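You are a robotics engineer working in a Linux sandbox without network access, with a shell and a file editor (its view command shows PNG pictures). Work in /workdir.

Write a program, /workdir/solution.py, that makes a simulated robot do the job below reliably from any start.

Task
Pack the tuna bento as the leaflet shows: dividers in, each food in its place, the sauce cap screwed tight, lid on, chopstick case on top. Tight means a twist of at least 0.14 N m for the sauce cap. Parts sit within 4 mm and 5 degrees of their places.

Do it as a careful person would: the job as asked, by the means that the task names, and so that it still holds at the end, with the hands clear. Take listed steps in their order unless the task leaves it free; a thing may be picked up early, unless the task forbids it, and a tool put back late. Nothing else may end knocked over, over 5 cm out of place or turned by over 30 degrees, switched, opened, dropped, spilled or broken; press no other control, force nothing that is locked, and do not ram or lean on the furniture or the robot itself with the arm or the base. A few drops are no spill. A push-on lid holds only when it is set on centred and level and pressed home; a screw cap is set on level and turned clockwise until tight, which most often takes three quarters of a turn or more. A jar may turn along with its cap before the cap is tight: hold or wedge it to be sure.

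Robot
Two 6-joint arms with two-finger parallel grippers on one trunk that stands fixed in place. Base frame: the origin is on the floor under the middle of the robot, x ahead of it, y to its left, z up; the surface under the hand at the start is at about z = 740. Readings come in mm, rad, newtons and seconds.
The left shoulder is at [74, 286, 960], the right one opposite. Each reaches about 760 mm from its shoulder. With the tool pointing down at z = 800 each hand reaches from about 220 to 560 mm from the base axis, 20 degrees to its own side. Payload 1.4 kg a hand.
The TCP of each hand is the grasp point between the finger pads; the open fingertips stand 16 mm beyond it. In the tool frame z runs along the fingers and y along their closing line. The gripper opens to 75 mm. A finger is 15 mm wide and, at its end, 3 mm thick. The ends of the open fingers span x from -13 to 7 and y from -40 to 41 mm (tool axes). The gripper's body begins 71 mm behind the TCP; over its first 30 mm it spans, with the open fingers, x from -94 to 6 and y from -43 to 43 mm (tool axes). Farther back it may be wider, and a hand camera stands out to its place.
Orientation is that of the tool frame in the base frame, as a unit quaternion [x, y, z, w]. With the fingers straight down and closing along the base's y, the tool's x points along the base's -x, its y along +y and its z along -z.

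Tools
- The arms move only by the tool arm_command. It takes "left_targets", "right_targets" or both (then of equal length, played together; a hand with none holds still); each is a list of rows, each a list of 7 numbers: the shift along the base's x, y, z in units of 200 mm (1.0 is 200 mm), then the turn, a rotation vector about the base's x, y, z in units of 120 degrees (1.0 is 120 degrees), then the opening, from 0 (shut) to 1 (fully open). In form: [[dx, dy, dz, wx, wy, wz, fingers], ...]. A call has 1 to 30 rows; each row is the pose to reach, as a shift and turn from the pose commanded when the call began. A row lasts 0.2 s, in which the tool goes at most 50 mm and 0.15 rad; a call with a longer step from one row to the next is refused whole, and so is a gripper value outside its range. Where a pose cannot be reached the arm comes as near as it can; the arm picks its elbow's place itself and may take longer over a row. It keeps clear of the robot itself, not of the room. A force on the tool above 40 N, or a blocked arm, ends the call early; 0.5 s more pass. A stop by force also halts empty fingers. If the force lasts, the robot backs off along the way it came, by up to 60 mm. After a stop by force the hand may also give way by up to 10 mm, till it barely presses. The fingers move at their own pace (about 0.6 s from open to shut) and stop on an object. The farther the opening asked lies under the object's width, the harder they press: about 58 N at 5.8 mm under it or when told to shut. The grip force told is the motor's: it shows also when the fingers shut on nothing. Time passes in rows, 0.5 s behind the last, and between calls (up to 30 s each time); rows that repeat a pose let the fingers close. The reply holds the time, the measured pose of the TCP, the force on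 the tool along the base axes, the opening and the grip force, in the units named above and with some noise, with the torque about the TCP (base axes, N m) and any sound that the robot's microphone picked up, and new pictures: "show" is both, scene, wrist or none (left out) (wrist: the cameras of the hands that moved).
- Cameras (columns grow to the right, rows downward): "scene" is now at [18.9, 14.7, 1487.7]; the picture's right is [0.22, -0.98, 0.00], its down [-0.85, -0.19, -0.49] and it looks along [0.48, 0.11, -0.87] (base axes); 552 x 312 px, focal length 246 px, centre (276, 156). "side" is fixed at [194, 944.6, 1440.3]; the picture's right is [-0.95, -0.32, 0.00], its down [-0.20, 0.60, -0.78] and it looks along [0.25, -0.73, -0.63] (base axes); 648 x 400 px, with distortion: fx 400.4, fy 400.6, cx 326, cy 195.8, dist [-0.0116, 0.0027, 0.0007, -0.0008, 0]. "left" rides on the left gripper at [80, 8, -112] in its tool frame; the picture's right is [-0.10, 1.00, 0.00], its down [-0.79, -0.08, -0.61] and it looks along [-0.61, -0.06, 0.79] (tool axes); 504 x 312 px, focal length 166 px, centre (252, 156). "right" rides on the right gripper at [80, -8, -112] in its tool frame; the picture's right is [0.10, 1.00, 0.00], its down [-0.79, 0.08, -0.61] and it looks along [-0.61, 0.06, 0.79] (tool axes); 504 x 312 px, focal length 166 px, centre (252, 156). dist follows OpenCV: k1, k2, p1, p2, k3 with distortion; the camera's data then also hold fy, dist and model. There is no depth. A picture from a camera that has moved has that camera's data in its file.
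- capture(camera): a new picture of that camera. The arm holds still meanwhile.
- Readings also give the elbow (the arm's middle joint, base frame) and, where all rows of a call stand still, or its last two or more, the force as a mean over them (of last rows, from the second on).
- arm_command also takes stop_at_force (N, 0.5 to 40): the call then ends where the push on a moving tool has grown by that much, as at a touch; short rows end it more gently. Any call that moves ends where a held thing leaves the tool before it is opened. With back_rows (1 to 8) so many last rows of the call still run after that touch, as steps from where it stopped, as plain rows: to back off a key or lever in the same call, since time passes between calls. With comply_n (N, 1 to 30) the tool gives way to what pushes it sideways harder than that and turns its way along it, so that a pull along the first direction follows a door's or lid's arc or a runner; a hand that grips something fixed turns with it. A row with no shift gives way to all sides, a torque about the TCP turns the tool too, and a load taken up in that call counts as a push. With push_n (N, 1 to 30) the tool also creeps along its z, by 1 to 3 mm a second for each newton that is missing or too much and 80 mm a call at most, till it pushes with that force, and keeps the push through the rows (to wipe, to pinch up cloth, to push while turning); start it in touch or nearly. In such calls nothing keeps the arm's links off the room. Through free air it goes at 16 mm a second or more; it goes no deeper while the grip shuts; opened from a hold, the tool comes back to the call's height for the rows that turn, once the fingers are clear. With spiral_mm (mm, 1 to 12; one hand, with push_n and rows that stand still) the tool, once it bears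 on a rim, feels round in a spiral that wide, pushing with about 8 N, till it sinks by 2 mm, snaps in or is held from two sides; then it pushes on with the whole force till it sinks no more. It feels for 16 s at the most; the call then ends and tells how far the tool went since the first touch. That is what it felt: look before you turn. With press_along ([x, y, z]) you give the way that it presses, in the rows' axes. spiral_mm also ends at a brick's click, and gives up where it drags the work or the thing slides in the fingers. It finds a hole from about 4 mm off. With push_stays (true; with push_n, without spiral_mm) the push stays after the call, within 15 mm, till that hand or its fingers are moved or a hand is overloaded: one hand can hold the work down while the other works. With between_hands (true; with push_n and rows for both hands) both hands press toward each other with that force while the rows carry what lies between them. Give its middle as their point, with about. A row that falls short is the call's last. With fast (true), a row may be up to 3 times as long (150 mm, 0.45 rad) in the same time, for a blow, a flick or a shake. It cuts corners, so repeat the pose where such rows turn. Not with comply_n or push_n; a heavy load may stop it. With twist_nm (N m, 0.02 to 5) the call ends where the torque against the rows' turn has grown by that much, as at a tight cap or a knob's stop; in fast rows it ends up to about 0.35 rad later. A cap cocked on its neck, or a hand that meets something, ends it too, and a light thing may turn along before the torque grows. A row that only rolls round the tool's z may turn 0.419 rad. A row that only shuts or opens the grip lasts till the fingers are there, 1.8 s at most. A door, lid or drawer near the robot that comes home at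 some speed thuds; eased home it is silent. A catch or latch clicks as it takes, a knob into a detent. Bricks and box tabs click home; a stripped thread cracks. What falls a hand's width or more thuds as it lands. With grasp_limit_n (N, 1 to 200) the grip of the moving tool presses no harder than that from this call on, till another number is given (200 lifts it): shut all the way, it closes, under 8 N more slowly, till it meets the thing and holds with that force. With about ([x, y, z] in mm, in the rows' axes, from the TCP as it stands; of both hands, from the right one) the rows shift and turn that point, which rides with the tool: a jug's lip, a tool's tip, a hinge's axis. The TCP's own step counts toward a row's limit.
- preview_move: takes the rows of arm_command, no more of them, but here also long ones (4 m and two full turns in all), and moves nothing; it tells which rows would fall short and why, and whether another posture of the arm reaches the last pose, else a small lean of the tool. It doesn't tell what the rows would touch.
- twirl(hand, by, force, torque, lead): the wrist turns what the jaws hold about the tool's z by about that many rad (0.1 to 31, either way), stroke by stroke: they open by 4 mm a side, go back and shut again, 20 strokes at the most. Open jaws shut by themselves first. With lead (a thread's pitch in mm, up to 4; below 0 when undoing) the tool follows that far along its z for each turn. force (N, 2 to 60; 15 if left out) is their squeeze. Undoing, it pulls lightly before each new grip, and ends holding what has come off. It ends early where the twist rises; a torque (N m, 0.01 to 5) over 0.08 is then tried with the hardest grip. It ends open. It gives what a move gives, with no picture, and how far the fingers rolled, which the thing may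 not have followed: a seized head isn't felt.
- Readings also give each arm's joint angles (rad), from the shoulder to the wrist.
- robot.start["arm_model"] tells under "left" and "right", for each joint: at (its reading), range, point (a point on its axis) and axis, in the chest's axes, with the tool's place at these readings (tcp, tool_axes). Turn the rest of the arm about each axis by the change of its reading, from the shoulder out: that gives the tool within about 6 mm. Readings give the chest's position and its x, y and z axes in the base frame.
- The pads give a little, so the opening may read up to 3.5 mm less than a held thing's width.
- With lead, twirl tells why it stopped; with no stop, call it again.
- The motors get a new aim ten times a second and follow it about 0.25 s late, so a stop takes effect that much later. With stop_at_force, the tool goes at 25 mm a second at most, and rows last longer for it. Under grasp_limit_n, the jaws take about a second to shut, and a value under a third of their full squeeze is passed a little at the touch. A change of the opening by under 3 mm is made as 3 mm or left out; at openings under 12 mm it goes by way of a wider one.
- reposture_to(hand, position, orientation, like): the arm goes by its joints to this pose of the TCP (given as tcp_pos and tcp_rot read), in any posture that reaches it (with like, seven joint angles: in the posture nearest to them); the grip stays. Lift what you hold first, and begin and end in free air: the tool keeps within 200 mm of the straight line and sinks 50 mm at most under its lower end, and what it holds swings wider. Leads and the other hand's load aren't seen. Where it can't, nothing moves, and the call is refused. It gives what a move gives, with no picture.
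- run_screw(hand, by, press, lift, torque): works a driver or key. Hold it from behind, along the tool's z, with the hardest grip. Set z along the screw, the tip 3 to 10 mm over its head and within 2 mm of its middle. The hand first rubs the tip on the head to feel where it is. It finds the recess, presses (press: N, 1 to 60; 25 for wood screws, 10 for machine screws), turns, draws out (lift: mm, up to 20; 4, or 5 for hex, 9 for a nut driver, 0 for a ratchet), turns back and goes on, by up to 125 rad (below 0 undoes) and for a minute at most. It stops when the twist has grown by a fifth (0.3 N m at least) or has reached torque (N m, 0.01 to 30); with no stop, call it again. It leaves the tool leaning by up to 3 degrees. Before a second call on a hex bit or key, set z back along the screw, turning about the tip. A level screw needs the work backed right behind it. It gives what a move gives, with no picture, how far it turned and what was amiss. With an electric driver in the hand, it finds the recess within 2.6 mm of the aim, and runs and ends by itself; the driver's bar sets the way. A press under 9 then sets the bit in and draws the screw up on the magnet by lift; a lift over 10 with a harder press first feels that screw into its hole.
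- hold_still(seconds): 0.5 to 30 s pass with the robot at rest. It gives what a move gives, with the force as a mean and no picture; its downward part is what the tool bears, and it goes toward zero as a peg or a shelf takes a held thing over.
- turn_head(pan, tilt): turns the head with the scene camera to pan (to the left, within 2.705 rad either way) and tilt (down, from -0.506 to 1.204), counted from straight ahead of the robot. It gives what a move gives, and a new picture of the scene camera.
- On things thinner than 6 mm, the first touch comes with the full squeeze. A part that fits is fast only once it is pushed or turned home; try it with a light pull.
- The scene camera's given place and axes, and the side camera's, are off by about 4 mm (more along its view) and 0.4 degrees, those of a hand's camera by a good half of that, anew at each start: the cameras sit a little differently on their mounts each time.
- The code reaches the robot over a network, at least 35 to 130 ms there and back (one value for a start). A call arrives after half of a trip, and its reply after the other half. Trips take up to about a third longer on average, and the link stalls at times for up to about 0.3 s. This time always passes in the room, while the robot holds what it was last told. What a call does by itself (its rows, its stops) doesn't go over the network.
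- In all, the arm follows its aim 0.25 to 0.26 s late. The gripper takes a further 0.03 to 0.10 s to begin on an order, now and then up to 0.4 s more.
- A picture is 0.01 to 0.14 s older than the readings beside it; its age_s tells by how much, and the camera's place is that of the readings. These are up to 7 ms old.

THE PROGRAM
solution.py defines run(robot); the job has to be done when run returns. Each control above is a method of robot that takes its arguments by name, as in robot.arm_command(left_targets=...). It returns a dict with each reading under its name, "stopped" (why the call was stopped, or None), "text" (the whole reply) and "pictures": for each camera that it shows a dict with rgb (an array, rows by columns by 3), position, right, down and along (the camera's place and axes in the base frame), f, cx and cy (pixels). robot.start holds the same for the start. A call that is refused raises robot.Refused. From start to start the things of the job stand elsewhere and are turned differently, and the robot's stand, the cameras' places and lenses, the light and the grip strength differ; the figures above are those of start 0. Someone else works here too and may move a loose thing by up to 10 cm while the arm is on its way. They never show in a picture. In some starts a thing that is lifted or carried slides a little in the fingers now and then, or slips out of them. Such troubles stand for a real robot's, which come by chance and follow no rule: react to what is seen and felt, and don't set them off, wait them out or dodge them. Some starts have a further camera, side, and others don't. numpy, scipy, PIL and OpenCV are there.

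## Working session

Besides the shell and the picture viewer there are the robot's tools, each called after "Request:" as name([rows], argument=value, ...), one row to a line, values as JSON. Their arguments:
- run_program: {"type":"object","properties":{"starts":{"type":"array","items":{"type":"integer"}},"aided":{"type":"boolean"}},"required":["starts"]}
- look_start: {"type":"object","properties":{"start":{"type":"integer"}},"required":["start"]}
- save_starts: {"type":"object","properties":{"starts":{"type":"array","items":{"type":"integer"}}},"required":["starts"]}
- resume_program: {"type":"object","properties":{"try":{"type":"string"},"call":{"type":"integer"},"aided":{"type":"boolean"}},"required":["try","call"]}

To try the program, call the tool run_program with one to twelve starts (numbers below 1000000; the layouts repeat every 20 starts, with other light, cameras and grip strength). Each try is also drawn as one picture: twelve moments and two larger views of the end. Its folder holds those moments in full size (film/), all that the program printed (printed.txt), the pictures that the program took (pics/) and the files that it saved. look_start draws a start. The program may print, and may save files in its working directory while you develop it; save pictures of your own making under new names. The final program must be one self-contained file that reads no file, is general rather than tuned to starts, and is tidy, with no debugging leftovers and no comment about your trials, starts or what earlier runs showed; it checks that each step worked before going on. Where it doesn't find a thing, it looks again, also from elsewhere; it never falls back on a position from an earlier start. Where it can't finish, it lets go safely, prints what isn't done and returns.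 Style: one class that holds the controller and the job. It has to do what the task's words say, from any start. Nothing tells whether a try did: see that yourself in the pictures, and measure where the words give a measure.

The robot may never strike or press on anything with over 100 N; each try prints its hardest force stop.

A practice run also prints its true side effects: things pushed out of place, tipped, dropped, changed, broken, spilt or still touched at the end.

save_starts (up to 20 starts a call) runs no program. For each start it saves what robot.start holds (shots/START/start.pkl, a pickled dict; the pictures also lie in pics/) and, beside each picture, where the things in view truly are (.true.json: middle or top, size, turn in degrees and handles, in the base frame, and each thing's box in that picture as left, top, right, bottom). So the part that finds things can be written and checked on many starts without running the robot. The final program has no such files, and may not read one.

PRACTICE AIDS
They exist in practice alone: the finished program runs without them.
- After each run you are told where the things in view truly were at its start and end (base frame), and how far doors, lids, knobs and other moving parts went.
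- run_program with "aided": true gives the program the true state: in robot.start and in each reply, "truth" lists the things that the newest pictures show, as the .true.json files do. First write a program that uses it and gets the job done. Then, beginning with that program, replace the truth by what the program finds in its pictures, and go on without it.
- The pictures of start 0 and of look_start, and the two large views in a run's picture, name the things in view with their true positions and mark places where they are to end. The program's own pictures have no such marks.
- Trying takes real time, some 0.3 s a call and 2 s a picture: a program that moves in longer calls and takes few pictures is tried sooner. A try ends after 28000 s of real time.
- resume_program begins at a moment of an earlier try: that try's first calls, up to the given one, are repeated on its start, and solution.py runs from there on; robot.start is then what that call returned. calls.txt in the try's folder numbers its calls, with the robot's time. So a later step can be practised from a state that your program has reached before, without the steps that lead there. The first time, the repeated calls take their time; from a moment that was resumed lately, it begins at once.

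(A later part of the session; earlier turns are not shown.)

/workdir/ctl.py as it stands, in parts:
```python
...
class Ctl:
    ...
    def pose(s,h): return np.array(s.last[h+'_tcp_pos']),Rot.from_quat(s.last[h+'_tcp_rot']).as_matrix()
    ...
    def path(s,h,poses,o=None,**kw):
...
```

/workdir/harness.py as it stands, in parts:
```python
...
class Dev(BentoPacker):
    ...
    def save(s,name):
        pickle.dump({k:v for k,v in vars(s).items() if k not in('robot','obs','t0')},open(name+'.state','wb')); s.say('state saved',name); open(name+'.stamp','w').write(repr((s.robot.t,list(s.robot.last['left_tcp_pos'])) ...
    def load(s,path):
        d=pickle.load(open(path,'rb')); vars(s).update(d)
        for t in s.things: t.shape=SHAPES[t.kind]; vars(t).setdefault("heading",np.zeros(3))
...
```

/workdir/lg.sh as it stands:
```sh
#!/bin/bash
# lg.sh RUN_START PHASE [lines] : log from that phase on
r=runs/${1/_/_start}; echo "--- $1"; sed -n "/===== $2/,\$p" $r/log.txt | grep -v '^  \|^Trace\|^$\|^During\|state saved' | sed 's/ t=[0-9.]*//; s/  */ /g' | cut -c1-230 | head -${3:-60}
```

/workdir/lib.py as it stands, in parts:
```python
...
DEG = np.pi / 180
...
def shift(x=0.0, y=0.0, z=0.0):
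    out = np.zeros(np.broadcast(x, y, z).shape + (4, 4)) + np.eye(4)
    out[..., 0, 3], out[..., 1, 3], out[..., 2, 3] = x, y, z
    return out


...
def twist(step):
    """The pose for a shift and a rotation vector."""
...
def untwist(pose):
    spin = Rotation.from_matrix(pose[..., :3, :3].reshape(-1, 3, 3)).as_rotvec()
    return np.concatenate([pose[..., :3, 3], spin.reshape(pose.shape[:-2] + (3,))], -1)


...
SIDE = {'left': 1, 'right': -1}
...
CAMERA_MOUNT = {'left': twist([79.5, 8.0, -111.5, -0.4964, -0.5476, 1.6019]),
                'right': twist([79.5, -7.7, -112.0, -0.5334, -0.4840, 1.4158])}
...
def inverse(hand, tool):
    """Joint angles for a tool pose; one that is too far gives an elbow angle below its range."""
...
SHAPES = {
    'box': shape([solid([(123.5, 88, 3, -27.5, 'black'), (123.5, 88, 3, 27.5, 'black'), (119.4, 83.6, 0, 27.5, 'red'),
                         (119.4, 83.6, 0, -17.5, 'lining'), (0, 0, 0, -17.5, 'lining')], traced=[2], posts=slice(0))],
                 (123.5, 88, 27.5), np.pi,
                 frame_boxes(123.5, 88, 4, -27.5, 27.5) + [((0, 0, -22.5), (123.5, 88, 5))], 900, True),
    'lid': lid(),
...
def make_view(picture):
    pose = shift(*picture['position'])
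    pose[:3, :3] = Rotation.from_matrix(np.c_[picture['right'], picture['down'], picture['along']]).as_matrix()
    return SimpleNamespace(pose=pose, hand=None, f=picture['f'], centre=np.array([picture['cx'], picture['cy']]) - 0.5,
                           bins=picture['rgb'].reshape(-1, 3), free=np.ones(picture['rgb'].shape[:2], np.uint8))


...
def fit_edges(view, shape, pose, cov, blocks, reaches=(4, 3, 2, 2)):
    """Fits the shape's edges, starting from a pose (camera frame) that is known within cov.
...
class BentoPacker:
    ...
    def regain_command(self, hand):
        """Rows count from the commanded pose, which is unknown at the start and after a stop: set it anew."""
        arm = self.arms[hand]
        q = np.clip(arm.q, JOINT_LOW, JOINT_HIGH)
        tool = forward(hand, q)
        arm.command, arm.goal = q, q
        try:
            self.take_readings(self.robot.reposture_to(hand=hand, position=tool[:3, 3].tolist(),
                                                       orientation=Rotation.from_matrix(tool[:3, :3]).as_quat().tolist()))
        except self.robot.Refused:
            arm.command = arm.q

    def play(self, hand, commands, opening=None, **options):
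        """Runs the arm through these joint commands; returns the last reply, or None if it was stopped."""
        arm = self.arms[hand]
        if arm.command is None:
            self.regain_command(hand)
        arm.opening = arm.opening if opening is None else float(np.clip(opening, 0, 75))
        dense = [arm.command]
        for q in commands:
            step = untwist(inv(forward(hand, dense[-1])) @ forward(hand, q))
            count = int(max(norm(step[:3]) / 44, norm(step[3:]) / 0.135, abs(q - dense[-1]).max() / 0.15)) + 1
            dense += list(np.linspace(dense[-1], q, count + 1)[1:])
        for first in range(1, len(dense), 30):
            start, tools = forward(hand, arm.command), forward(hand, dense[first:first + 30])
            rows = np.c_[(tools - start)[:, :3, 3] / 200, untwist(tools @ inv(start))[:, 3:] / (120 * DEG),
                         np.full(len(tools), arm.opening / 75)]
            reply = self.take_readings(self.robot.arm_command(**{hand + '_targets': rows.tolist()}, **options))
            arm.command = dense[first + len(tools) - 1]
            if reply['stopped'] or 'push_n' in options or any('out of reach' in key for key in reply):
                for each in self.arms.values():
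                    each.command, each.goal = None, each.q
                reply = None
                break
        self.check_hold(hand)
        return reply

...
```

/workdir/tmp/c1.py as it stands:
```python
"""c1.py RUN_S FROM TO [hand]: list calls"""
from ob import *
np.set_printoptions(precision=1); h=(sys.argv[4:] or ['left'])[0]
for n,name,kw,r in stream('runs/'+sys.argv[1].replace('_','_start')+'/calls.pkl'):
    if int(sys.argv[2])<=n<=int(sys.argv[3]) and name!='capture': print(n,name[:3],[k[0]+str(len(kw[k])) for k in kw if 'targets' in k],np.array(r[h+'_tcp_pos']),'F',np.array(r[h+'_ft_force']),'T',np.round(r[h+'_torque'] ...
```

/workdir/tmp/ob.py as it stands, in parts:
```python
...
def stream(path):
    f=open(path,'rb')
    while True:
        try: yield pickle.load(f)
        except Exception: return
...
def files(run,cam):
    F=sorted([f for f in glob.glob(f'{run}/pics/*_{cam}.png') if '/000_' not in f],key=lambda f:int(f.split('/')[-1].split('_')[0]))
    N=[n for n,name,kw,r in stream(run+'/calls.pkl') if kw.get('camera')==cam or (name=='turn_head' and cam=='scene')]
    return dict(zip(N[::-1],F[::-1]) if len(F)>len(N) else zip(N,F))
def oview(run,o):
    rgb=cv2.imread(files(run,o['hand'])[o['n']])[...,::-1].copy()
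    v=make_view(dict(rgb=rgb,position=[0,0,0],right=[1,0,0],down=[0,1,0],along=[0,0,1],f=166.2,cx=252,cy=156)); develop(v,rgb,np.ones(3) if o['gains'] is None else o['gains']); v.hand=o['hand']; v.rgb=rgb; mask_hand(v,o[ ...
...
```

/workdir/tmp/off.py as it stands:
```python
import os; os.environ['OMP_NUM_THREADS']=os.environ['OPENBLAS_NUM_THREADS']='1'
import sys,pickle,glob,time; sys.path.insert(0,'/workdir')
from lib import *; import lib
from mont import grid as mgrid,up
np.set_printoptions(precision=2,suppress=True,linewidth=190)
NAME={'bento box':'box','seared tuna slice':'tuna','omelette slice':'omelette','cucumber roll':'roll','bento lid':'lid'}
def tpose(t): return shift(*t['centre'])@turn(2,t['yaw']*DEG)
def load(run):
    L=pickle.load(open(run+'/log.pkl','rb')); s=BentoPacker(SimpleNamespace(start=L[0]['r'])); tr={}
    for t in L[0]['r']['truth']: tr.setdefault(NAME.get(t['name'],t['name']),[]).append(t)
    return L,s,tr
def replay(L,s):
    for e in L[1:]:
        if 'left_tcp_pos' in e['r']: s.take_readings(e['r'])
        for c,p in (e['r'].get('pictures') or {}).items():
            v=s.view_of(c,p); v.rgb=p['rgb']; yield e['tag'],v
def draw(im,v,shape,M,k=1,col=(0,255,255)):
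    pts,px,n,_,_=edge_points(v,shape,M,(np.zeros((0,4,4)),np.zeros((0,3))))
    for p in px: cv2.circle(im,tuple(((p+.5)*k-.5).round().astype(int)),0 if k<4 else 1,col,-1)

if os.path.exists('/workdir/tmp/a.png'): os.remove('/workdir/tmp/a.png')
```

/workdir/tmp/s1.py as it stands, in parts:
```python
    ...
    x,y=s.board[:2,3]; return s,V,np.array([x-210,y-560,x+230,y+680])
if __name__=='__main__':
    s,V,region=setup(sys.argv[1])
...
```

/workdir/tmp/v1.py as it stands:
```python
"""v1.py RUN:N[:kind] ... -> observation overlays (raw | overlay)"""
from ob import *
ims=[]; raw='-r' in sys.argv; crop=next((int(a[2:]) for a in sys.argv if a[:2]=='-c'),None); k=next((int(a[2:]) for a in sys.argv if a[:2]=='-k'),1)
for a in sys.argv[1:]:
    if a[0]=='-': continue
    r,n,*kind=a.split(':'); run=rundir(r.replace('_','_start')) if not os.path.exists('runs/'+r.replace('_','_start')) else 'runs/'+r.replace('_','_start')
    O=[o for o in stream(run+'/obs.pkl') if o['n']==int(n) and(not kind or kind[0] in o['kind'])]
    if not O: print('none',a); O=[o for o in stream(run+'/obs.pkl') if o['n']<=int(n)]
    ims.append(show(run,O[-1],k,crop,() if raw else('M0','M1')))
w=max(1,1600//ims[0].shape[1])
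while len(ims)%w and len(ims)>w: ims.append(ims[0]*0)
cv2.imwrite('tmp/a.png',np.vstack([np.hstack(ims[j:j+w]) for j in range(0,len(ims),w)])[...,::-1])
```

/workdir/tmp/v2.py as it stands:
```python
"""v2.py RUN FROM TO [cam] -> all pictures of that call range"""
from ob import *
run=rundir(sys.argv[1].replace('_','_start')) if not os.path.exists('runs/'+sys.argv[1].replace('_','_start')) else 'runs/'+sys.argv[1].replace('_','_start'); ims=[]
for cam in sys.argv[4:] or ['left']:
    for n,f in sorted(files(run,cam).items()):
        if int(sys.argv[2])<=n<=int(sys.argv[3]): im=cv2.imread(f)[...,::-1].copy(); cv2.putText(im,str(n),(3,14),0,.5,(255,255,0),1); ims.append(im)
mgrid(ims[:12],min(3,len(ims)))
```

View /workdir/tmp/a.png

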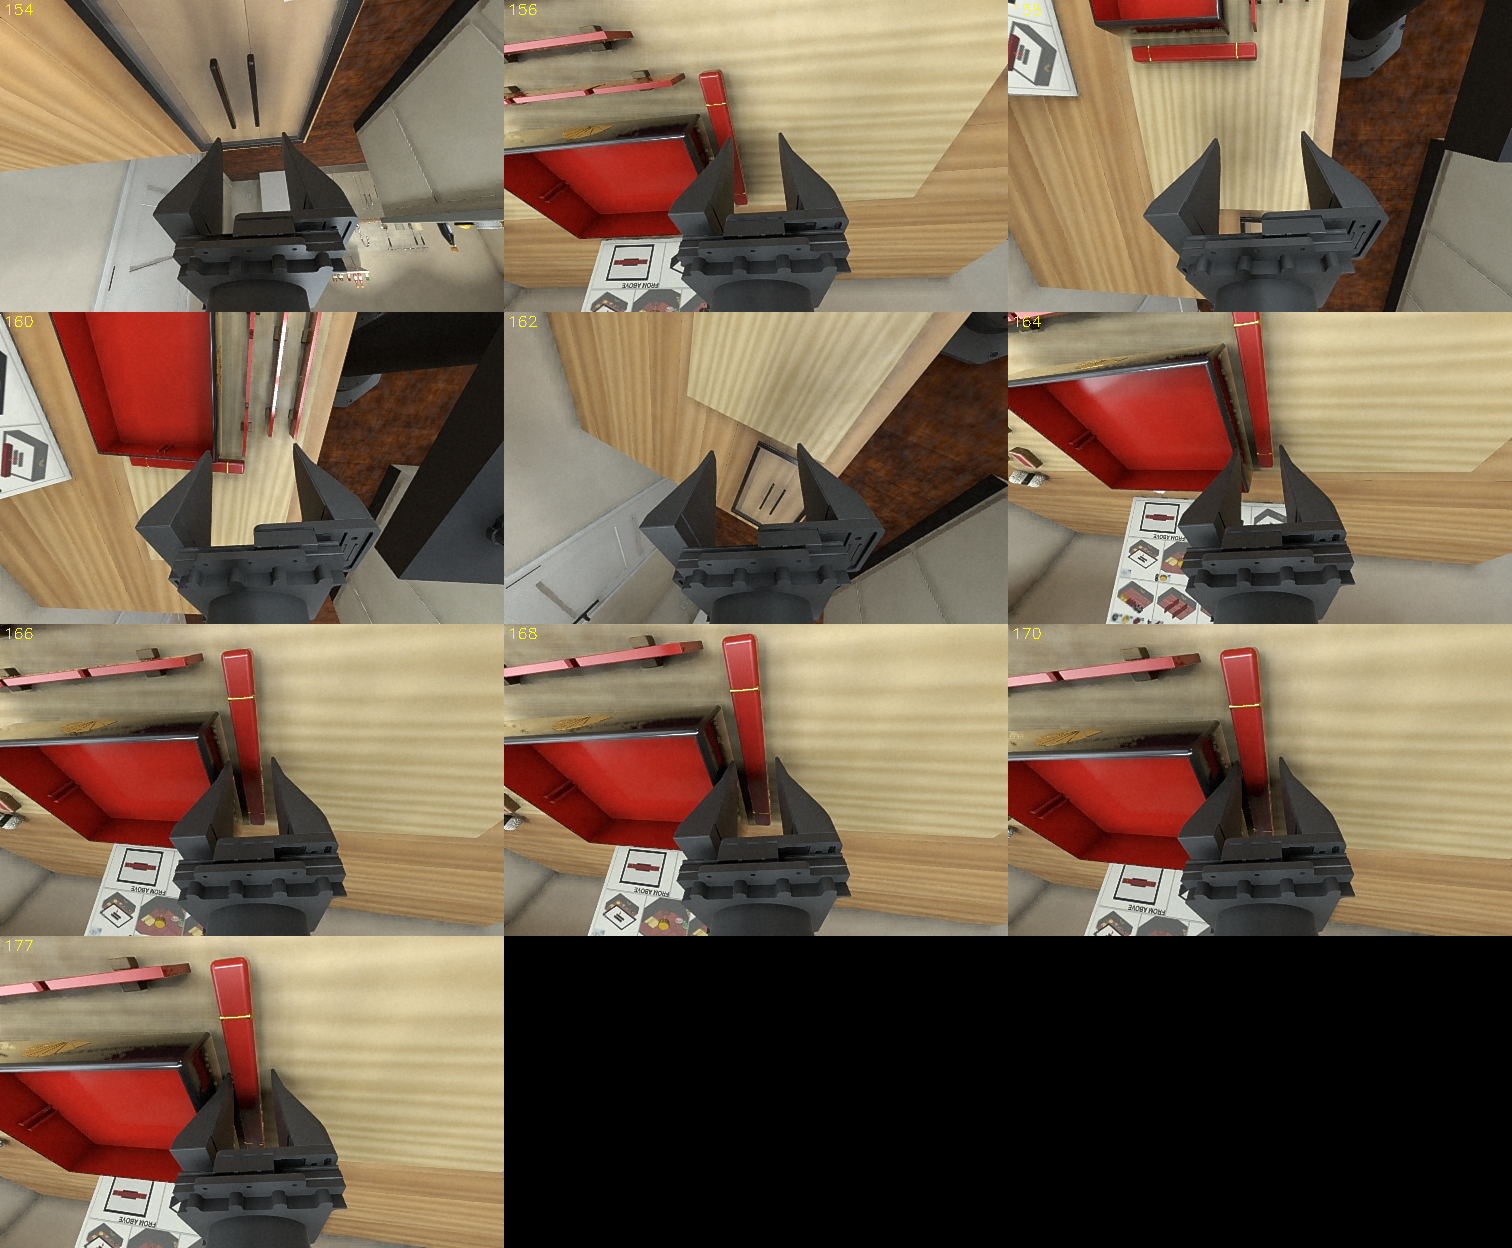

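```bash
cd /workdir; python - <<'E'
import sys; sys.path.insert(0,'tmp')
from ob import *
np.set_printoptions(precision=1,suppress=True,linewidth=170)
U=np.array([1,1,1,57.3,57.3,57.3])
for o in stream('runs/029_start6/obs.pkl'):
    if 74<=o['n']<=107: print(o['n'],o['kind'],o['held'],'ok %.2f'%o['ok'],np.round(o['stats'],2),untwist(inv(o['M0'])@o['M1'])*U,'sd',np.sqrt(np.diag(o['cov']))*U,(o['cam']@o['M1'])[:3,3])
E
python tmp/v1.py 029_6:77:lid 029_6:79:lid 029_6:86:lid 029_6:93:lid 029_6:98:lid 029_6:100:lid
```

```text
74 roll None ok 0.00 [-0.4  0.5] [ 0. -0. -0.  0. -0. -0.] sd [5.5 4.9 1.7 0.7 0.7 0.3] [ 291.1 -264.9  752. ]
74 roll None ok 0.38 [-0.2  0.6] [-11.3  -1.2   7.   -0.3   2.8  -0.1] sd [4.3 4.  2.8 1.1 4.1 0.7] [ 296.4 -266.   758.3]
74 roll None ok 0.41 [-0.3  0.6] [-8.6 -1.   3.1 -0.6  4.7  0. ] sd [5.4 4.  2.5 1.2 4.4 0.6] [ 293.2 -265.5  756.5]
74 roll None ok 0.57 [-0.   0.8] [-0.6 -0.2 -1.  -0.4  0.1 -0.1] sd [1.7 1.3 1.3 2.5 0.7 0.6] [ 290.3 -264.7  756.1]
74 roll None ok 0.00 [-0.3  0.4] [ 0. -0. -0. -0.  0. -0.] sd [1.8 1.8 1.4 0.7 2.2 1. ] [ 300.  -263.6  760.6]
74 roll None ok 0.57 [-0.   0.8] [-0.4 -0.6 -1.1  0.4  0.2 -0. ] sd [1.7 1.2 1.3 2.5 0.7 0.6] [ 291.  -265.5  756.1]
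74 roll None ok 0.00 [-0.2  0.7] [ 0.  0. -0.  0. -0.  0.] sd [1.8 2.8 1.5 2.4 1.9 1.9] [ 297.9 -267.3  761. ]
74 roll None ok 0.00 [0.3 0.4] [ 0.  0.  0.  0. -0. -0.] sd [ 1.7  5.4  5.  11.5  0.7  0.7] [ 291.1 -264.9  756. ]
74 roll None ok 0.00 [-0.   0.4] [-0.  0.  0. -0.  0. -0.] sd [ 2.5  4.5  4.1 10.5  4.3  3.8] [ 303.  -265.6  762.7]
74 roll None ok 0.37 [0.2 0.5] [-2.2  1.7  1.2  0.5  0.1  0.2] sd [1.7 1.4 1.4 2.6 0.6 0.7] [ 294.2 -264.8  756.5]
74 roll None ok 0.38 [0.2 0.6] [-2.2  0.5 -2.3 -0.1  0.1 -0.3] sd [1.6 1.8 1.2 2.3 1.5 3.6] [ 296.6 -263.4  762.7]
74 roll None ok 0.00 [0.2 0.4] [ 0. -0. -0.  0.  0. -0.] sd [ 1.7  5.3  5.1 11.5  0.7  0.7] [ 291.1 -264.9  756. ]
74 roll None ok 0.37 [0.1 0.6] [-2.6  0.5 -2.5  2.2  0.3  0.5] sd [1.7 1.6 1.  2.5 1.6 2.8] [ 297.1 -268.8  763.3]
74 roll None ok 0.56 [0.  0.8] [-0.2  0.1  1.1 -1.2 -0.1  0.1] sd [1.7 2.1 1.8 2.5 0.7 0.6] [ 290.3 -264.3  756.1]
74 roll None ok 0.00 [-0.2  0.4] [ 0. -0.  0. -0. -0.  0.] sd [ 2.5  4.1  4.5 10.4  4.   4.4] [ 303.  -265.6  762.5]
74 roll None ok 0.58 [-0.   0.8] [-0.6  0.   1.  -0.5 -0.1  0.1] sd [1.7 1.3 1.3 2.5 0.7 0.6] [ 290.5 -264.8  756.1]
74 roll None ok 0.00 [-0.3  0.7] [ 0. -0. -0. -0. -0.  0.] sd [1.8 1.4 1.4 2.3 2.2 2.1] [ 298.5 -267.7  761. ]
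74 roll None ok 0.58 [-0.   0.8] [-0.5  0.5  1.1  0.3 -0.2  0. ] sd [1.7 1.1 1.3 2.5 0.7 0.6] [ 291.  -265.5  756.1]
74 roll None ok 0.00 [-0.4  0.4] [-0. -0.  0.  0. -0.  0.] sd [1.8 1.2 1.3 2.4 1.9 1.9] [ 298.5 -262.   761.9]
74 roll None ok 0.00 [0.1 0.5] [-0. -0. -0. -0. -0. -0.] sd [ 1.7  5.4  5.  11.5  0.7  0.7] [ 291.1 -264.9  756. ]
74 roll None ok 0.00 [0.1 0.5] [ 0.  0.  0. -0.  0.  0.] sd [ 2.5  4.5  4.1 10.5  4.3  3.8] [ 303.  -265.6  762.7]
74 roll None ok 0.00 [0.1 0.5] [-0.  0. -0. -0.  0. -0.] sd [1.7 1.6 1.3 2.6 0.6 0.7] [ 294.3 -264.2  756.1]
74 roll None ok 0.00 [0.1 0.5] [ 0.  0. -0.  0.  0. -0.] sd [1.9 1.6 1.3 2.3 1.5 3.6] [ 295.8 -261.8  761.4]
74 roll None ok 0.27 [0.3 0.4] [-0.6 -3.6 -0.7 14.  -0.4 -0.1] sd [ 1.7  5.3  5.1 11.5  0.7  0.7] [ 288.3 -265.5  756.1]
74 roll None ok 0.31 [0.1 0.6] [-5.7 -8.5 -1.1 20.5 -7.1 -5.1] sd [ 2.5  4.4  4.2 10.5  4.6  3.6] [ 296.6 -268.1  763. ]
74 roll None ok 0.54 [-0.   0.7] [-0.2 -0.8 -1.2 -1.1  0.1 -0.2] sd [1.7 2.1 1.8 2.5 0.7 0.6] [ 289.6 -264.   756.1]
74 roll None ok 0.00 [-0.2  0.7] [-0.  0.  0.  0.  0.  0.] sd [1.8 1.7 1.6 2.5 1.9 2. ] [ 296.3 -265.4  761.7]
77 lid None ok 0.49 [0.4 0.9] [-2.9  3.3 -4.7  0.7  1.5  0.2] sd [8.4 8.6 3.2 1.5 1.5 2.3] [621.5 505.2 758.3]
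79 lid None ok 0.00 [0.5 0.7] [-0.  0.  0. -0.  0.  0.] sd [1.5 1.4 1.4 0.3 0.3 0.3] [621.5 505.2 758.3]
79 lid None ok 0.35 [0.7 0.7] [ 7.8 -0.   8.1 -0.3 -1.6  0.1] sd [5.2 5.2 2.4 1.  1.  1.9] [627.1 508.7 763.9]
86 lid None ok 0.41 [0.4 0.8] [ 4.3 -3.3  2.6 -0.3 -0.5 -0. ] sd [1.7 1.5 2.  0.3 0.4 0.3] [629.3 508.4 764.2]
93 lid None ok 0.55 [0.5 0.8] [ 0.7 -1.5 -0.1 -0.1 -0.  -0.2] sd [1.5 1.5 1.9 0.3 0.3 0.3] [630.  508.1 764.1]
98 lid None ok 0.48 [0.6 0.7] [ 2.7 -1.7  1.5 -0.1 -0.4 -0.1] sd [1.4 1.2 1.7 0.2 0.3 0.2] [631.1 508.2 764.3]
100 lid None ok 0.00 [0.4 0.1] [-0.  0. -0. -0. -0. -0.] sd [1.3 1.1 1.5 0.2 0.3 0.2] [631.1 508.2 764.3]
100 lid None ok 0.36 [0.4 0.8] [ 9.9 -0.6  9.5 -0.4 -1.4  0.1] sd [5.2 5.1 2.5 1.  1.  1.9] [637.9 511.7 770.3]
107 lid None ok 0.33 [0.  0.7] [-6.6  1.3 -6.7  0.4  1.1  0. ] sd [1.6 1.3 1.8 0.3 0.3 0.3] [634.7 510.6 768.2]
```

View /workdir/tmp/a.png

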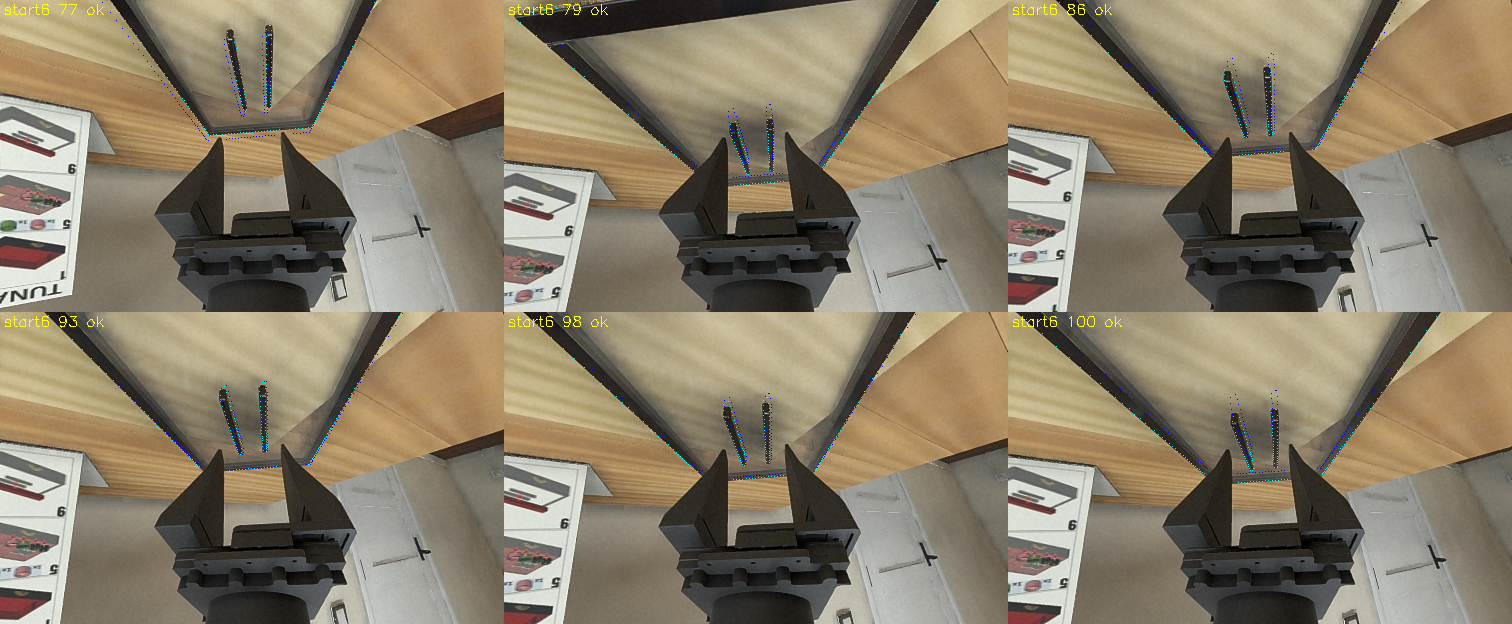

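```bash
cd /workdir; python - <<'E'
import sys; sys.path.insert(0,'tmp')
from ob import *
np.set_printoptions(precision=1,suppress=True,linewidth=170)
U=np.array([1,1,1,57.3,57.3,57.3])
print([t for t in pickle.load(open('tmp/truths.pkl','rb'))[6] if 'lid' in t['name']])
run='runs/029_start6'; none=(np.zeros((0,4,4)),np.zeros((0,3))); ims=[]
for o in stream(run+'/obs.pkl'):
    if 77<=o['n']<=139 and o['ok'] and o['kind']=='lid':
        v=oview(run,o); j=json.load(open(files(run,'left')[o['n']][:-3]+'json')); j=j.get('camera',j); j['rgb']=v.rgb; C=make_view(j).pose
        M,info,sh=fit_edges(v,SHAPES['lid'],o['M1'],np.diag([25]*3+[.002]*3),none)
        P=C@M; q=inverse('left',C@inv(CAMERA_MOUNT['left']))
        print(o['n'],'cam',C[:3,3],'lid by readings',P[:3,3],untwist(P)[3:]/DEG,'%.2f'%sh,'sd',np.sqrt(np.diag(inv(info+1e-6*np.eye(6))))*U,np.round(q,2).tolist())
E
```

```text
[{'name': 'bento lid', 'centre': [603.0, 518.0, 761.0], 'size': [247.0, 176.0, 22.0], 'yaw': 32.0, 'tilt': 0.0, 'foot_top_z': [750.0, 772.0]}]
77 cam [502.2 457.  893.4] lid by readings [605.3 511.6 746.5] [-3.5  5.3 32.6] 0.89 sd [0.4 0.1 0.2 0.1 0.1 0.1] [0.37, 1.23, 0.52, 0.93, 0.04, 0.2]
79 cam [486.9 454.2 850.3] lid by readings [613.7 522.1 754.1] [-3.4  3.5 33.2] 0.73 sd [0.2 0.1 0.2 0.1 0.1 0.1] [0.38, 1.26, 0.66, 0.86, 0.05, 0.2]
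86 cam [504.8 466.6 872.4] lid by readings [621.2 522.6 755.9] [-3.5  3.6 32.9] 0.72 sd [0.6 0.1 0.3 0.1 0.1 0.1] [0.39, 1.33, 0.41, 0.95, 0.05, 0.19]
93 cam [503.1 461.2 868.1] lid by readings [620.7 519.1 755.6] [-3.4  3.6 32.4] 0.77 sd [0.6 0.1 0.2 0.1 0.1 0.1] [0.38, 1.27, 0.54, 0.88, 0.05, 0.19]
98 cam [503.5 461.  860.8] lid by readings [625.8 521.6 756.3] [-3.4  3.4 32.5] 0.74 sd [0.6 0.1 0.2 0.1 0.1 0.1] [0.38, 1.34, 0.44, 0.93, 0.05, 0.19]
100 cam [504.  461.3 857.7] lid by readings [628.8 523.6 764.9] [-3.5  1.8 32.4] 0.75 sd [0.7 0.1 0.2 0.1 0.1 0.1] [0.38, 1.26, 0.61, 0.81, 0.03, 0.19]
107 cam [510.  464.7 836.9] lid by readings [617.4 520.4 755.5] [-3.4  3.5 32.4] 0.72 sd [0.5 0.1 0.2 0.1 0.1 0.1] [0.38, 1.31, 0.58, 0.76, 0.05, 0.19]
110 cam [ 506.9  584.1 1016.9] lid by readings [611.1 505.9 769.6] [-3.8 -3.2 34.4] 0.91 sd [ 8.3  0.8  7.5  2.9 10.9  0.8] [0.82, 0.93, 0.92, 1.12, -0.26, 1.74]
112 cam [ 552.7  429.4 1089.4] lid by readings [602.3 499.9 753.2] [-4.8  3.7 33.6] 0.91 sd [0.3 0.2 0.8 0.3 0.3 0.1] [0.52, 0.74, 1.03, 1.25, -0.4, 1.91]
114 cam [ 575.5  303.7 1063.3] lid by readings [596.3 503.9 744.8] [-3.4  4.3 33. ] 0.92 sd [0.5 0.6 1.1 0.3 0.3 0.2] [0.26, 0.76, 0.96, 1.13, -0.07, 1.74]
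116 cam [496.3 460.2 896.5] lid by readings [614.9 518.9 754.7] [-3.4  3.7 32.9] 0.84 sd [0.5 0.1 0.3 0.1 0.1 0.1] [0.38, 1.23, 0.51, 0.96, 0.04, 0.19]
118 cam [492.6 459.8 850.5] lid by readings [616.4 522.4 754.6] [-3.4  3.6 33. ] 0.71 sd [0.7 0.1 0.3 0.1 0.1 0.1] [0.38, 1.26, 0.63, 0.84, 0.05, 0.19]
125 cam [499.1 461.1 855.6] lid by readings [619.2 522.5 755.5] [-3.5  3.5 33. ] 0.76 sd [0.7 0.1 0.2 0.1 0.1 0.1] [0.38, 1.31, 0.52, 0.89, 0.05, 0.19]
129 cam [501.1 462.4 859.4] lid by readings [620.2 522.8 756.3] [-3.5  3.4 32.8] 0.75 sd [0.6 0.1 0.2 0.1 0.1 0.1] [0.38, 1.33, 0.46, 0.93, 0.04, 0.19]
131 cam [498.  459.8 850.7] lid by readings [617.7 519.7 755.1] [-3.4  3.4 32.6] 0.72 sd [1.1 0.1 0.2 0.1 0.1 0.1] [0.38, 1.27, 0.62, 0.82, 0.05, 0.19]
138 cam [497.8 460.4 838.8] lid by readings [614.5 519.4 754.2] [-3.7  3.6 32.5] 0.72 sd [0.7 0.1 0.2 0.1 0.1 0.1] [0.38, 1.25, 0.7, 0.74, 0.03, 0.18]
```

```bash
cd /workdir; cat > tmp/m1.py <<'E'
import sys; sys.path.insert(0,'tmp')
from ob import *
np.set_printoptions(precision=1,suppress=True,linewidth=170)
for run in sys.argv[1:]:
    run='runs/'+run.replace('_','_start'); D=[]; last=None
    for n,name,kw,r in stream(run+'/calls.pkl'):
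        if 'left_tcp_pos' in r: last=r; fresh=True
        if name=='capture' and kw['camera'] in SIDE and fresh:
            h=kw['camera']; J=json.load(open(files(run,h)[n][:-3]+'json')); j=J.get('camera',J); j['rgb']=np.zeros((2,2,3)); T=make_view(j).pose@inv(CAMERA_MOUNT[h])
            d=norm(T[:3,3]-last[h+'_tcp_pos']); D.append((n,d,inverse(h,T)[2],J.get('age_s',0))); fresh=False
    D=np.array(D); print(run,np.quantile(D[:,1],[.5,.75,.9,.97,1]),'age',np.round(np.quantile(D[:,3],[0,.5,1]),2).tolist()); print([(int(n),round(float(d),1),round(float(q),2)) for n,d,q,a in D if d>1.5][:30])
E
python tmp/m1.py 029_6 029_5 029_0 029_16; cat runs/029_start6/pics/079_left.json | head -c 600
```

```text
runs/029_start6 [0.6 0.9 1.4 2.4 6.5] age [0.02, 0.03, 0.05]
[(77, 2.1, 0.52), (93, 2.2, 0.54), (118, 6.5, 0.63), (131, 3.0, 0.62), (164, 1.9, 0.32)]
runs/029_start5 [0.8 1.  1.1 1.2 1.5] age [0.01, 0.03, 0.05]
[(244, 1.5, 1.55)]
runs/029_start0 [0.8 1.  1.2 1.3 1.5] age [0.01, 0.03, 0.05]
[]
runs/029_start16 [0.6 0.9 1.  1.2 1.4] age [0.01, 0.03, 0.05]
[]cat: runs/029_start6/pics/079_left.json: No such file or directory
```

```bash
cd /workdir; cat > tmp/m2.py <<'E'
import sys; sys.path.insert(0,'tmp')
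from ob import *
np.set_printoptions(precision=3,suppress=True,linewidth=170)
def track(run,h):
    cmd=None; s=SIDE[h]
    for n,name,kw,r in stream(run+'/calls.pkl'):
        if name=='reposture_to' and kw['hand']==h:
            cmd=shift(*kw['position']); cmd[:3,:3]=Rotation.from_quat(kw['orientation']).as_matrix()
        if name=='arm_command' and h+'_targets' in kw and cmd is not None:
            row=np.array(kw[h+'_targets'][-1]); new=twist(np.r_[0,0,0,row[3:6]*120*DEG])@cmd; new[:3,3]=cmd[:3,3]+200*row[:3]; cmd=new
            a=r[h+'_joint angles']; q=np.array([-s*a[0],a[1],a[3],a[4],s*(a[5]-np.pi/2),s*a[6]])
            yield n,'arm',len(kw[h+'_targets']),inverse(h,cmd),q,r['t']
        if name=='capture' and kw['camera']==h:
            j=json.load(open(files(run,h)[n][:-3]+'json')); j=j.get('camera',j); j['rgb']=np.zeros((2,2,3)); yield n,'pic',0,None,inverse(h,make_view(j).pose@inv(CAMERA_MOUNT[h])),0
if __name__=='__main__':
    for n,k,rows,c,q,t in track('runs/'+sys.argv[1].replace('_','_start'),(sys.argv[4:] or ['left'])[0]):
        if int(sys.argv[2])<=n<=int(sys.argv[3]): print(n,k,rows,q[1:4],'' if c is None else f'cmd {c[1:4]} t {t}')
E
python tmp/m2.py 029_6 75 107; python tmp/m2.py 029_6 163 170
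```

```text
76 arm 20 [1.23  0.513 0.927] cmd [1.249 0.553 0.907] t 222.2
77 pic 0 [1.23  0.517 0.929] 
78 arm 6 [1.255 0.663 0.857] cmd [1.296 0.632 0.836] t 224.2
79 pic 0 [1.255 0.662 0.857] 
80 arm 3 [1.278 0.614 0.833] cmd [1.296 0.598 0.817] t 225.7
81 arm 3 [1.295 0.552 0.857] cmd [1.296 0.559 0.86 ] t 226.9
82 arm 3 [1.304 0.531 0.867] cmd [1.296 0.52  0.888] t 228.1
83 arm 3 [1.312 0.511 0.878] cmd [1.296 0.504 0.902] t 229.4
84 arm 3 [1.339 0.466 0.911] cmd [1.296 0.494 0.917] t 230.6
85 arm 3 [1.321 0.417 0.941] cmd [1.296 0.43  0.946] t 231.8
86 pic 0 [1.327 0.408 0.949] 
87 arm 3 [1.337 0.405 0.955] cmd [1.296 0.467 0.917] t 233.3
88 arm 3 [1.353 0.389 0.955] cmd [1.296 0.454 0.918] t 234.5
89 arm 3 [1.353 0.391 0.955] cmd [1.296 0.443 0.918] t 235.7
90 arm 3 [1.337 0.398 0.937] cmd [1.296 0.42  0.918] t 237.1
91 arm 3 [1.304 0.469 0.906] cmd [1.296 0.449 0.918] t 238.3
92 arm 3 [1.271 0.545 0.874] cmd [1.296 0.522 0.882] t 239.5
93 pic 0 [1.271 0.537 0.877] 
94 arm 3 [1.293 0.562 0.86 ] cmd [1.296 0.584 0.838] t 241.0
95 arm 3 [1.323 0.499 0.874] cmd [1.296 0.522 0.838] t 242.3
96 arm 3 [1.353 0.403 0.942] cmd [1.296 0.465 0.908] t 243.5
97 arm 3 [1.333 0.447 0.929] cmd [1.296 0.453 0.908] t 244.7
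98 pic 0 [1.335 0.443 0.931] 
99 arm 5 [1.257 0.609 0.806] cmd [1.287 0.57  0.802] t 246.6
100 pic 0 [1.257 0.606 0.808] 
101 arm 3 [1.316 0.522 0.791] cmd [1.32  0.57  0.745] t 248.0
102 arm 3 [1.306 0.545 0.775] cmd [1.32  0.571 0.745] t 249.2
103 arm 3 [1.293 0.583 0.754] cmd [1.32  0.589 0.745] t 250.5
104 arm 3 [1.288 0.604 0.757] cmd [1.32  0.607 0.775] t 251.7
105 arm 3 [1.29  0.62  0.749] cmd [1.32  0.628 0.739] t 252.9
106 arm 3 [1.307 0.581 0.761] cmd [1.32  0.591 0.739] t 254.2
107 pic 0 [1.307 0.582 0.762] 
163 arm 23 [1.351 0.332 1.539] cmd [1.385 0.252 1.572] t 357.8
164 pic 0 [1.354 0.319 1.542] 
165 arm 7 [1.234 0.592 1.333] cmd [1.256 0.561 1.342] t 360.0
166 pic 0 [1.233 0.592 1.334] 
167 arm 3 [1.255 0.602 1.311] cmd [1.293 0.561 1.315] t 361.4
168 pic 0 [1.255 0.6   1.312] 
169 arm 5 [1.281 0.63  1.288] cmd [1.324 0.63  1.261] t 363.2
170 pic 0 [1.281 0.633 1.288] 
```

```bash
cd /workdir; python - <<'E'
import sys; sys.path.insert(0,'tmp')
from ob import *
for run in ('029_start0','029_start5'):
    L=[x for x in stream(f'runs/{run}/calls.pkl') if x[1]=='arm_command']
    k=0
    for i,(n,name,kw,r) in enumerate(L):
        if kw.get('grasp_limit_n')==3.5:
            h='left' if 'left_targets' in kw else 'right'; k+=1
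            if k<24: print(n,h[0],'from',L[i-1][3][h+'_width'],'dt %.1f'%(r['t']-L[i-1][3]['t']),[(x[3][h+'_width'],x[3][h+'_grip_force']) for x in L[i:i+5]])
E
```

```text
156 r from 68.0 dt 2.5 [(44.6, 20.3), (45.3, 7.2), (45.3, 7.1), (45.3, 7.2), (45.3, 6.9)]
178 l from 68.0 dt 2.7 [(46.4, 2.2), (46.4, 2.9), (46.4, 2.7), (46.4, 2.4), (46.4, 2.1)]
225 l from 54.4 dt 1.8 [(46.1, 3.7), (46.1, 4.2), (46.1, 3.9), (46.1, 3.6), (46.1, 3.5)]
287 r from 69.0 dt 2.8 [(45.6, 7.4), (45.6, 7.3), (45.6, 7.0), (45.6, 7.4), (45.6, 6.8)]
312 l from 69.0 dt 2.6 [(45.6, 7.2), (45.6, 7.2), (45.6, 7.4), (45.6, 7.1), (45.6, 6.8)]
360 l from 56.3 dt 1.8 [(45.8, 6.0), (45.8, 6.4), (45.8, 6.1), (45.8, 6.7), (45.8, 5.8)]
391 r from 62.6 dt 2.6 [(41.1, 2.5), (41.1, 2.4), (41.1, 2.4), (41.1, 2.3), (41.1, 2.3)]
415 l from 46.7 dt 2.6 [(25.3, 2.4), (25.3, 2.8), (25.3, 2.4), (25.3, 2.3), (25.3, 2.5)]
460 r from 63.0 dt 3.2 [(38.7, 6.1), (38.7, 6.7), (38.7, 7.3), (38.7, 6.2), (38.7, 6.2)]
482 l from 63.0 dt 2.8 [(39.2, 5.7), (39.0, 5.5), (39.0, 5.6), (39.0, 5.3), (39.0, 5.8)]
512 l from 56.2 dt 2.3 [(39.0, 6.0), (39.0, 5.6), (39.0, 4.9), (39.0, 5.9), (39.0, 5.5)]
570 l from 49.1 dt 1.7 [(38.6, 7.1), (38.6, 7.6), (38.6, 6.7), (38.6, 7.4), (38.6, 7.4)]
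605 l from 55.7 dt 2.2 [(38.7, 6.2), (38.7, 6.1), (38.7, 5.3), (38.7, 5.4), (38.7, 5.9)]
643 l from 55.8 dt 2.8 [(33.4, 8.2), (33.4, 7.4), (33.4, 8.4), (33.4, 8.2), (33.4, 8.0)]
674 r from 53.8 dt 2.7 [(32.6, 4.2), (32.6, 5.1), (32.6, 4.4), (32.6, 4.1), (32.6, 5.2)]
693 l from 54.1 dt 2.6 [(32.5, 2.7), (32.5, 2.9), (32.5, 2.8), (32.5, 3.1), (32.5, 2.8)]
731 l from 51.5 dt 2.6 [(26.9, 5.6), (26.9, 6.0), (26.9, 6.1), (26.9, 6.8), (26.9, 6.2)]
796 l from 51.0 dt 3.4 [(24.2, 10.0), (25.0, 6.6), (25.0, 7.2), (25.0, 7.2), (25.0, 7.0)]
813 l from 51.8 dt 2.8 [(25.3, 6.1), (25.3, 6.3), (25.3, 6.7), (25.3, 6.2), (25.3, 5.9)]
831 l from 52.2 dt 3.4 [(24.2, 22.6), (24.6, 7.5), (24.6, 7.5), (24.6, 7.2), (24.6, 7.7)]
848 l from 51.5 dt 2.8 [(25.0, 5.9), (25.0, 6.5), (25.0, 6.2), (25.0, 6.6), (25.0, 6.4)]
865 l from 45.0 dt 2.8 [(21.8, 3.4), (21.6, 3.6), (21.6, 3.2), (21.6, 3.3), (21.6, 3.5)]
885 l from 51.5 dt 2.8 [(27.0, 2.2), (27.0, 2.8), (27.0, 2.7), (27.0, 2.1), (27.0, 2.0)]
156 r from 51.0 dt 2.9 [(29.8, 4.5), (29.8, 4.9), (29.8, 4.1), (29.8, 4.4), (29.8, 4.4)]
179 l from 67.8 dt 2.9 [(46.4, 3.2), (46.4, 4.2), (46.4, 4.0), (46.4, 4.0), (46.4, 3.7)]
214 l from 54.4 dt 1.8 [(46.2, 4.6), (46.2, 4.2), (46.2, 4.9), (46.2, 4.2), (46.2, 4.2)]
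251 l from 54.0 dt 1.8 [(48.8, 3.4), (48.8, 3.6), (48.8, 2.9), (48.8, 3.1), (48.8, 3.1)]
270 l from 68.8 dt 3.3 [(43.2, 19.9), (44.0, 7.2), (44.0, 7.1), (44.0, 6.7), (44.0, 6.7)]
```

```bash
cd /workdir; grep -l slipped runs/*/log.txt | head -20; grep -h -B3 "slipped" runs/02[5-9]*/log.txt | grep "PICK\|slipped" | cut -c1-100; ./lg.sh 029_16 lid 30; python tmp/c1.py 029_16 440 470 | cut -c1-90;  python tmp/v2.py 029_16 436 470
```

```text
runs/026_start2/log.txt
runs/027_start12/log.txt
runs/027_start5/log.txt
runs/027_start7/log.txt
[114] t=266 PICK box left [506.5  62.8 774.6] tilt 2 tool tilt 8 askew 0 open 25/5 cost 0.2/0.2 -> [
box: the box slipped out of the fingers
placing a pot: the pot slipped out of the fingers
[156] t=329 PICK roll left [ 364.8 -296.   762.1] tilt 0 tool tilt 45 askew 0 open 52/32 cost 1.8/1.
placing a roll: the roll slipped out of the fingers
[107] t=248 PICK long divider left [378.3 217.5 767. ] tilt 0 tool tilt 0 askew 0 open 25/5 cost 0.0
placing a long divider: the long divider slipped out of the fingers
--- 029_16
[422] ===== lid
[422] PICK lid left [339.9 589.4 751. ] tilt 0 tool tilt 0 askew 0 open 53/33 cost 0.0/0.0 -> [460.8 281.8 809.4] yaw 89 tilt 1
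[436] grasp miss [-1.9 1.3 0.2 0.1 -0.6 -0.2] width 35.2 force 26.3
[441] see lid left FAILED 0.11 0.45
[458] see box FAILED 0.33 0.00
[458] see box FAILED 0.36 0.00
lid: the box is not where it was
[458] setback 1
ValueError: matmul: Input operand 1 does not have enough dimensions (has 0, gufunc core with signature (n?,k),(k,m?)->(n?,m?) requires 1)
440 arm ['l12'] [448.5 284.7 877.2] F [ 7.1  1.1 -1.4] T [0.06, 0.07, -0.09] w 35.2 q6 1.4
442 arm ['l7'] [447.6 285.1 834.5] F [1.9 0.9 3.8] T [0.07, 0.33, -0.13] w 35.2 q6 1.46
444 arm ['l3'] [448.  285.6 835. ] F [ 6.3  0.4 -1.8] T [0.07, 0.19, -0.08] w 35.2 q6 1.46
445 arm ['l3'] [454.2 283.7 835.6] F [ 5.3  1.5 -3.4] T [0.06, 0.07, -0.07] w 35.2 q6 1.47
446 arm ['l3'] [453.5 283.6 836.8] F [ 7.   0.8 -3.4] T [0.08, -0.02, 0.07] w 35.2 q6 1.46
447 arm ['l3'] [453.1 283.3 838.3] F [ 6.6  1.9 -3.4] T [0.07, -0.04, 0.09] w 35.2 q6 1.46
450 arm ['l3'] [451.2 285.8 838.4] F [ 6.8  0.6 -4.1] T [-0.04, -0.06, 0.08] w 35.2 q6 1.4
451 arm ['l3'] [451.8 285.3 838.7] F [ 6.1  0.6 -3.3] T [0.07, 0.09, 0.0] w 35.2 q6 1.46
452 arm ['l3'] [451.8 285.  838.8] F [ 5.6  1.1 -3.1] T [0.01, 0.13, 0.03] w 35.2 q6 1.46
453 arm ['l3'] [451.9 283.7 839. ] F [ 4.9  1.  -2.1] T [0.09, 0.07, 0.09] w 35.2 q6 1.46
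454 arm ['l3'] [451.9 283.6 839.1] F [ 4.1  0.5 -2.9] T [0.06, 0.1, 0.05] w 35.2 q6 1.46
455 arm ['l3'] [453.6 283.5 839.3] F [ 6.4  0.9 -3.1] T [0.08, 0.11, 0.09] w 35.2 q6 1.46
457 arm ['l7'] [452.2 283.4 829. ] F [-1.9 -0.1  8.3] T [0.2, 0.26, 0.0] w 35.2 q6 1.46
459 arm ['l8'] [446.6 283.6 874.2] F [ 0.1 -0.3 -4.9] T [0.01, -0.07, 0.07] w 35.2 q6 1.45
460 arm ['l11'] [458.2 259.8 911.1] F [ 5.3  0.8 -3.3] T [0.08, 0.1, 0.07] w 35.2 q6 1.19
462 arm ['l11'] [461.8 392.5 945.2] F [-8.5 -3.8 -4.8] T [-0.07, -0.1, 0.06] w 35.2 q6 1.0
464 arm ['l22'] [329.  162.4 982.2] F [ 6.  -2.1  0.2] T [-0.12, -0.02, 0.07] w 35.2 q6 0.
```

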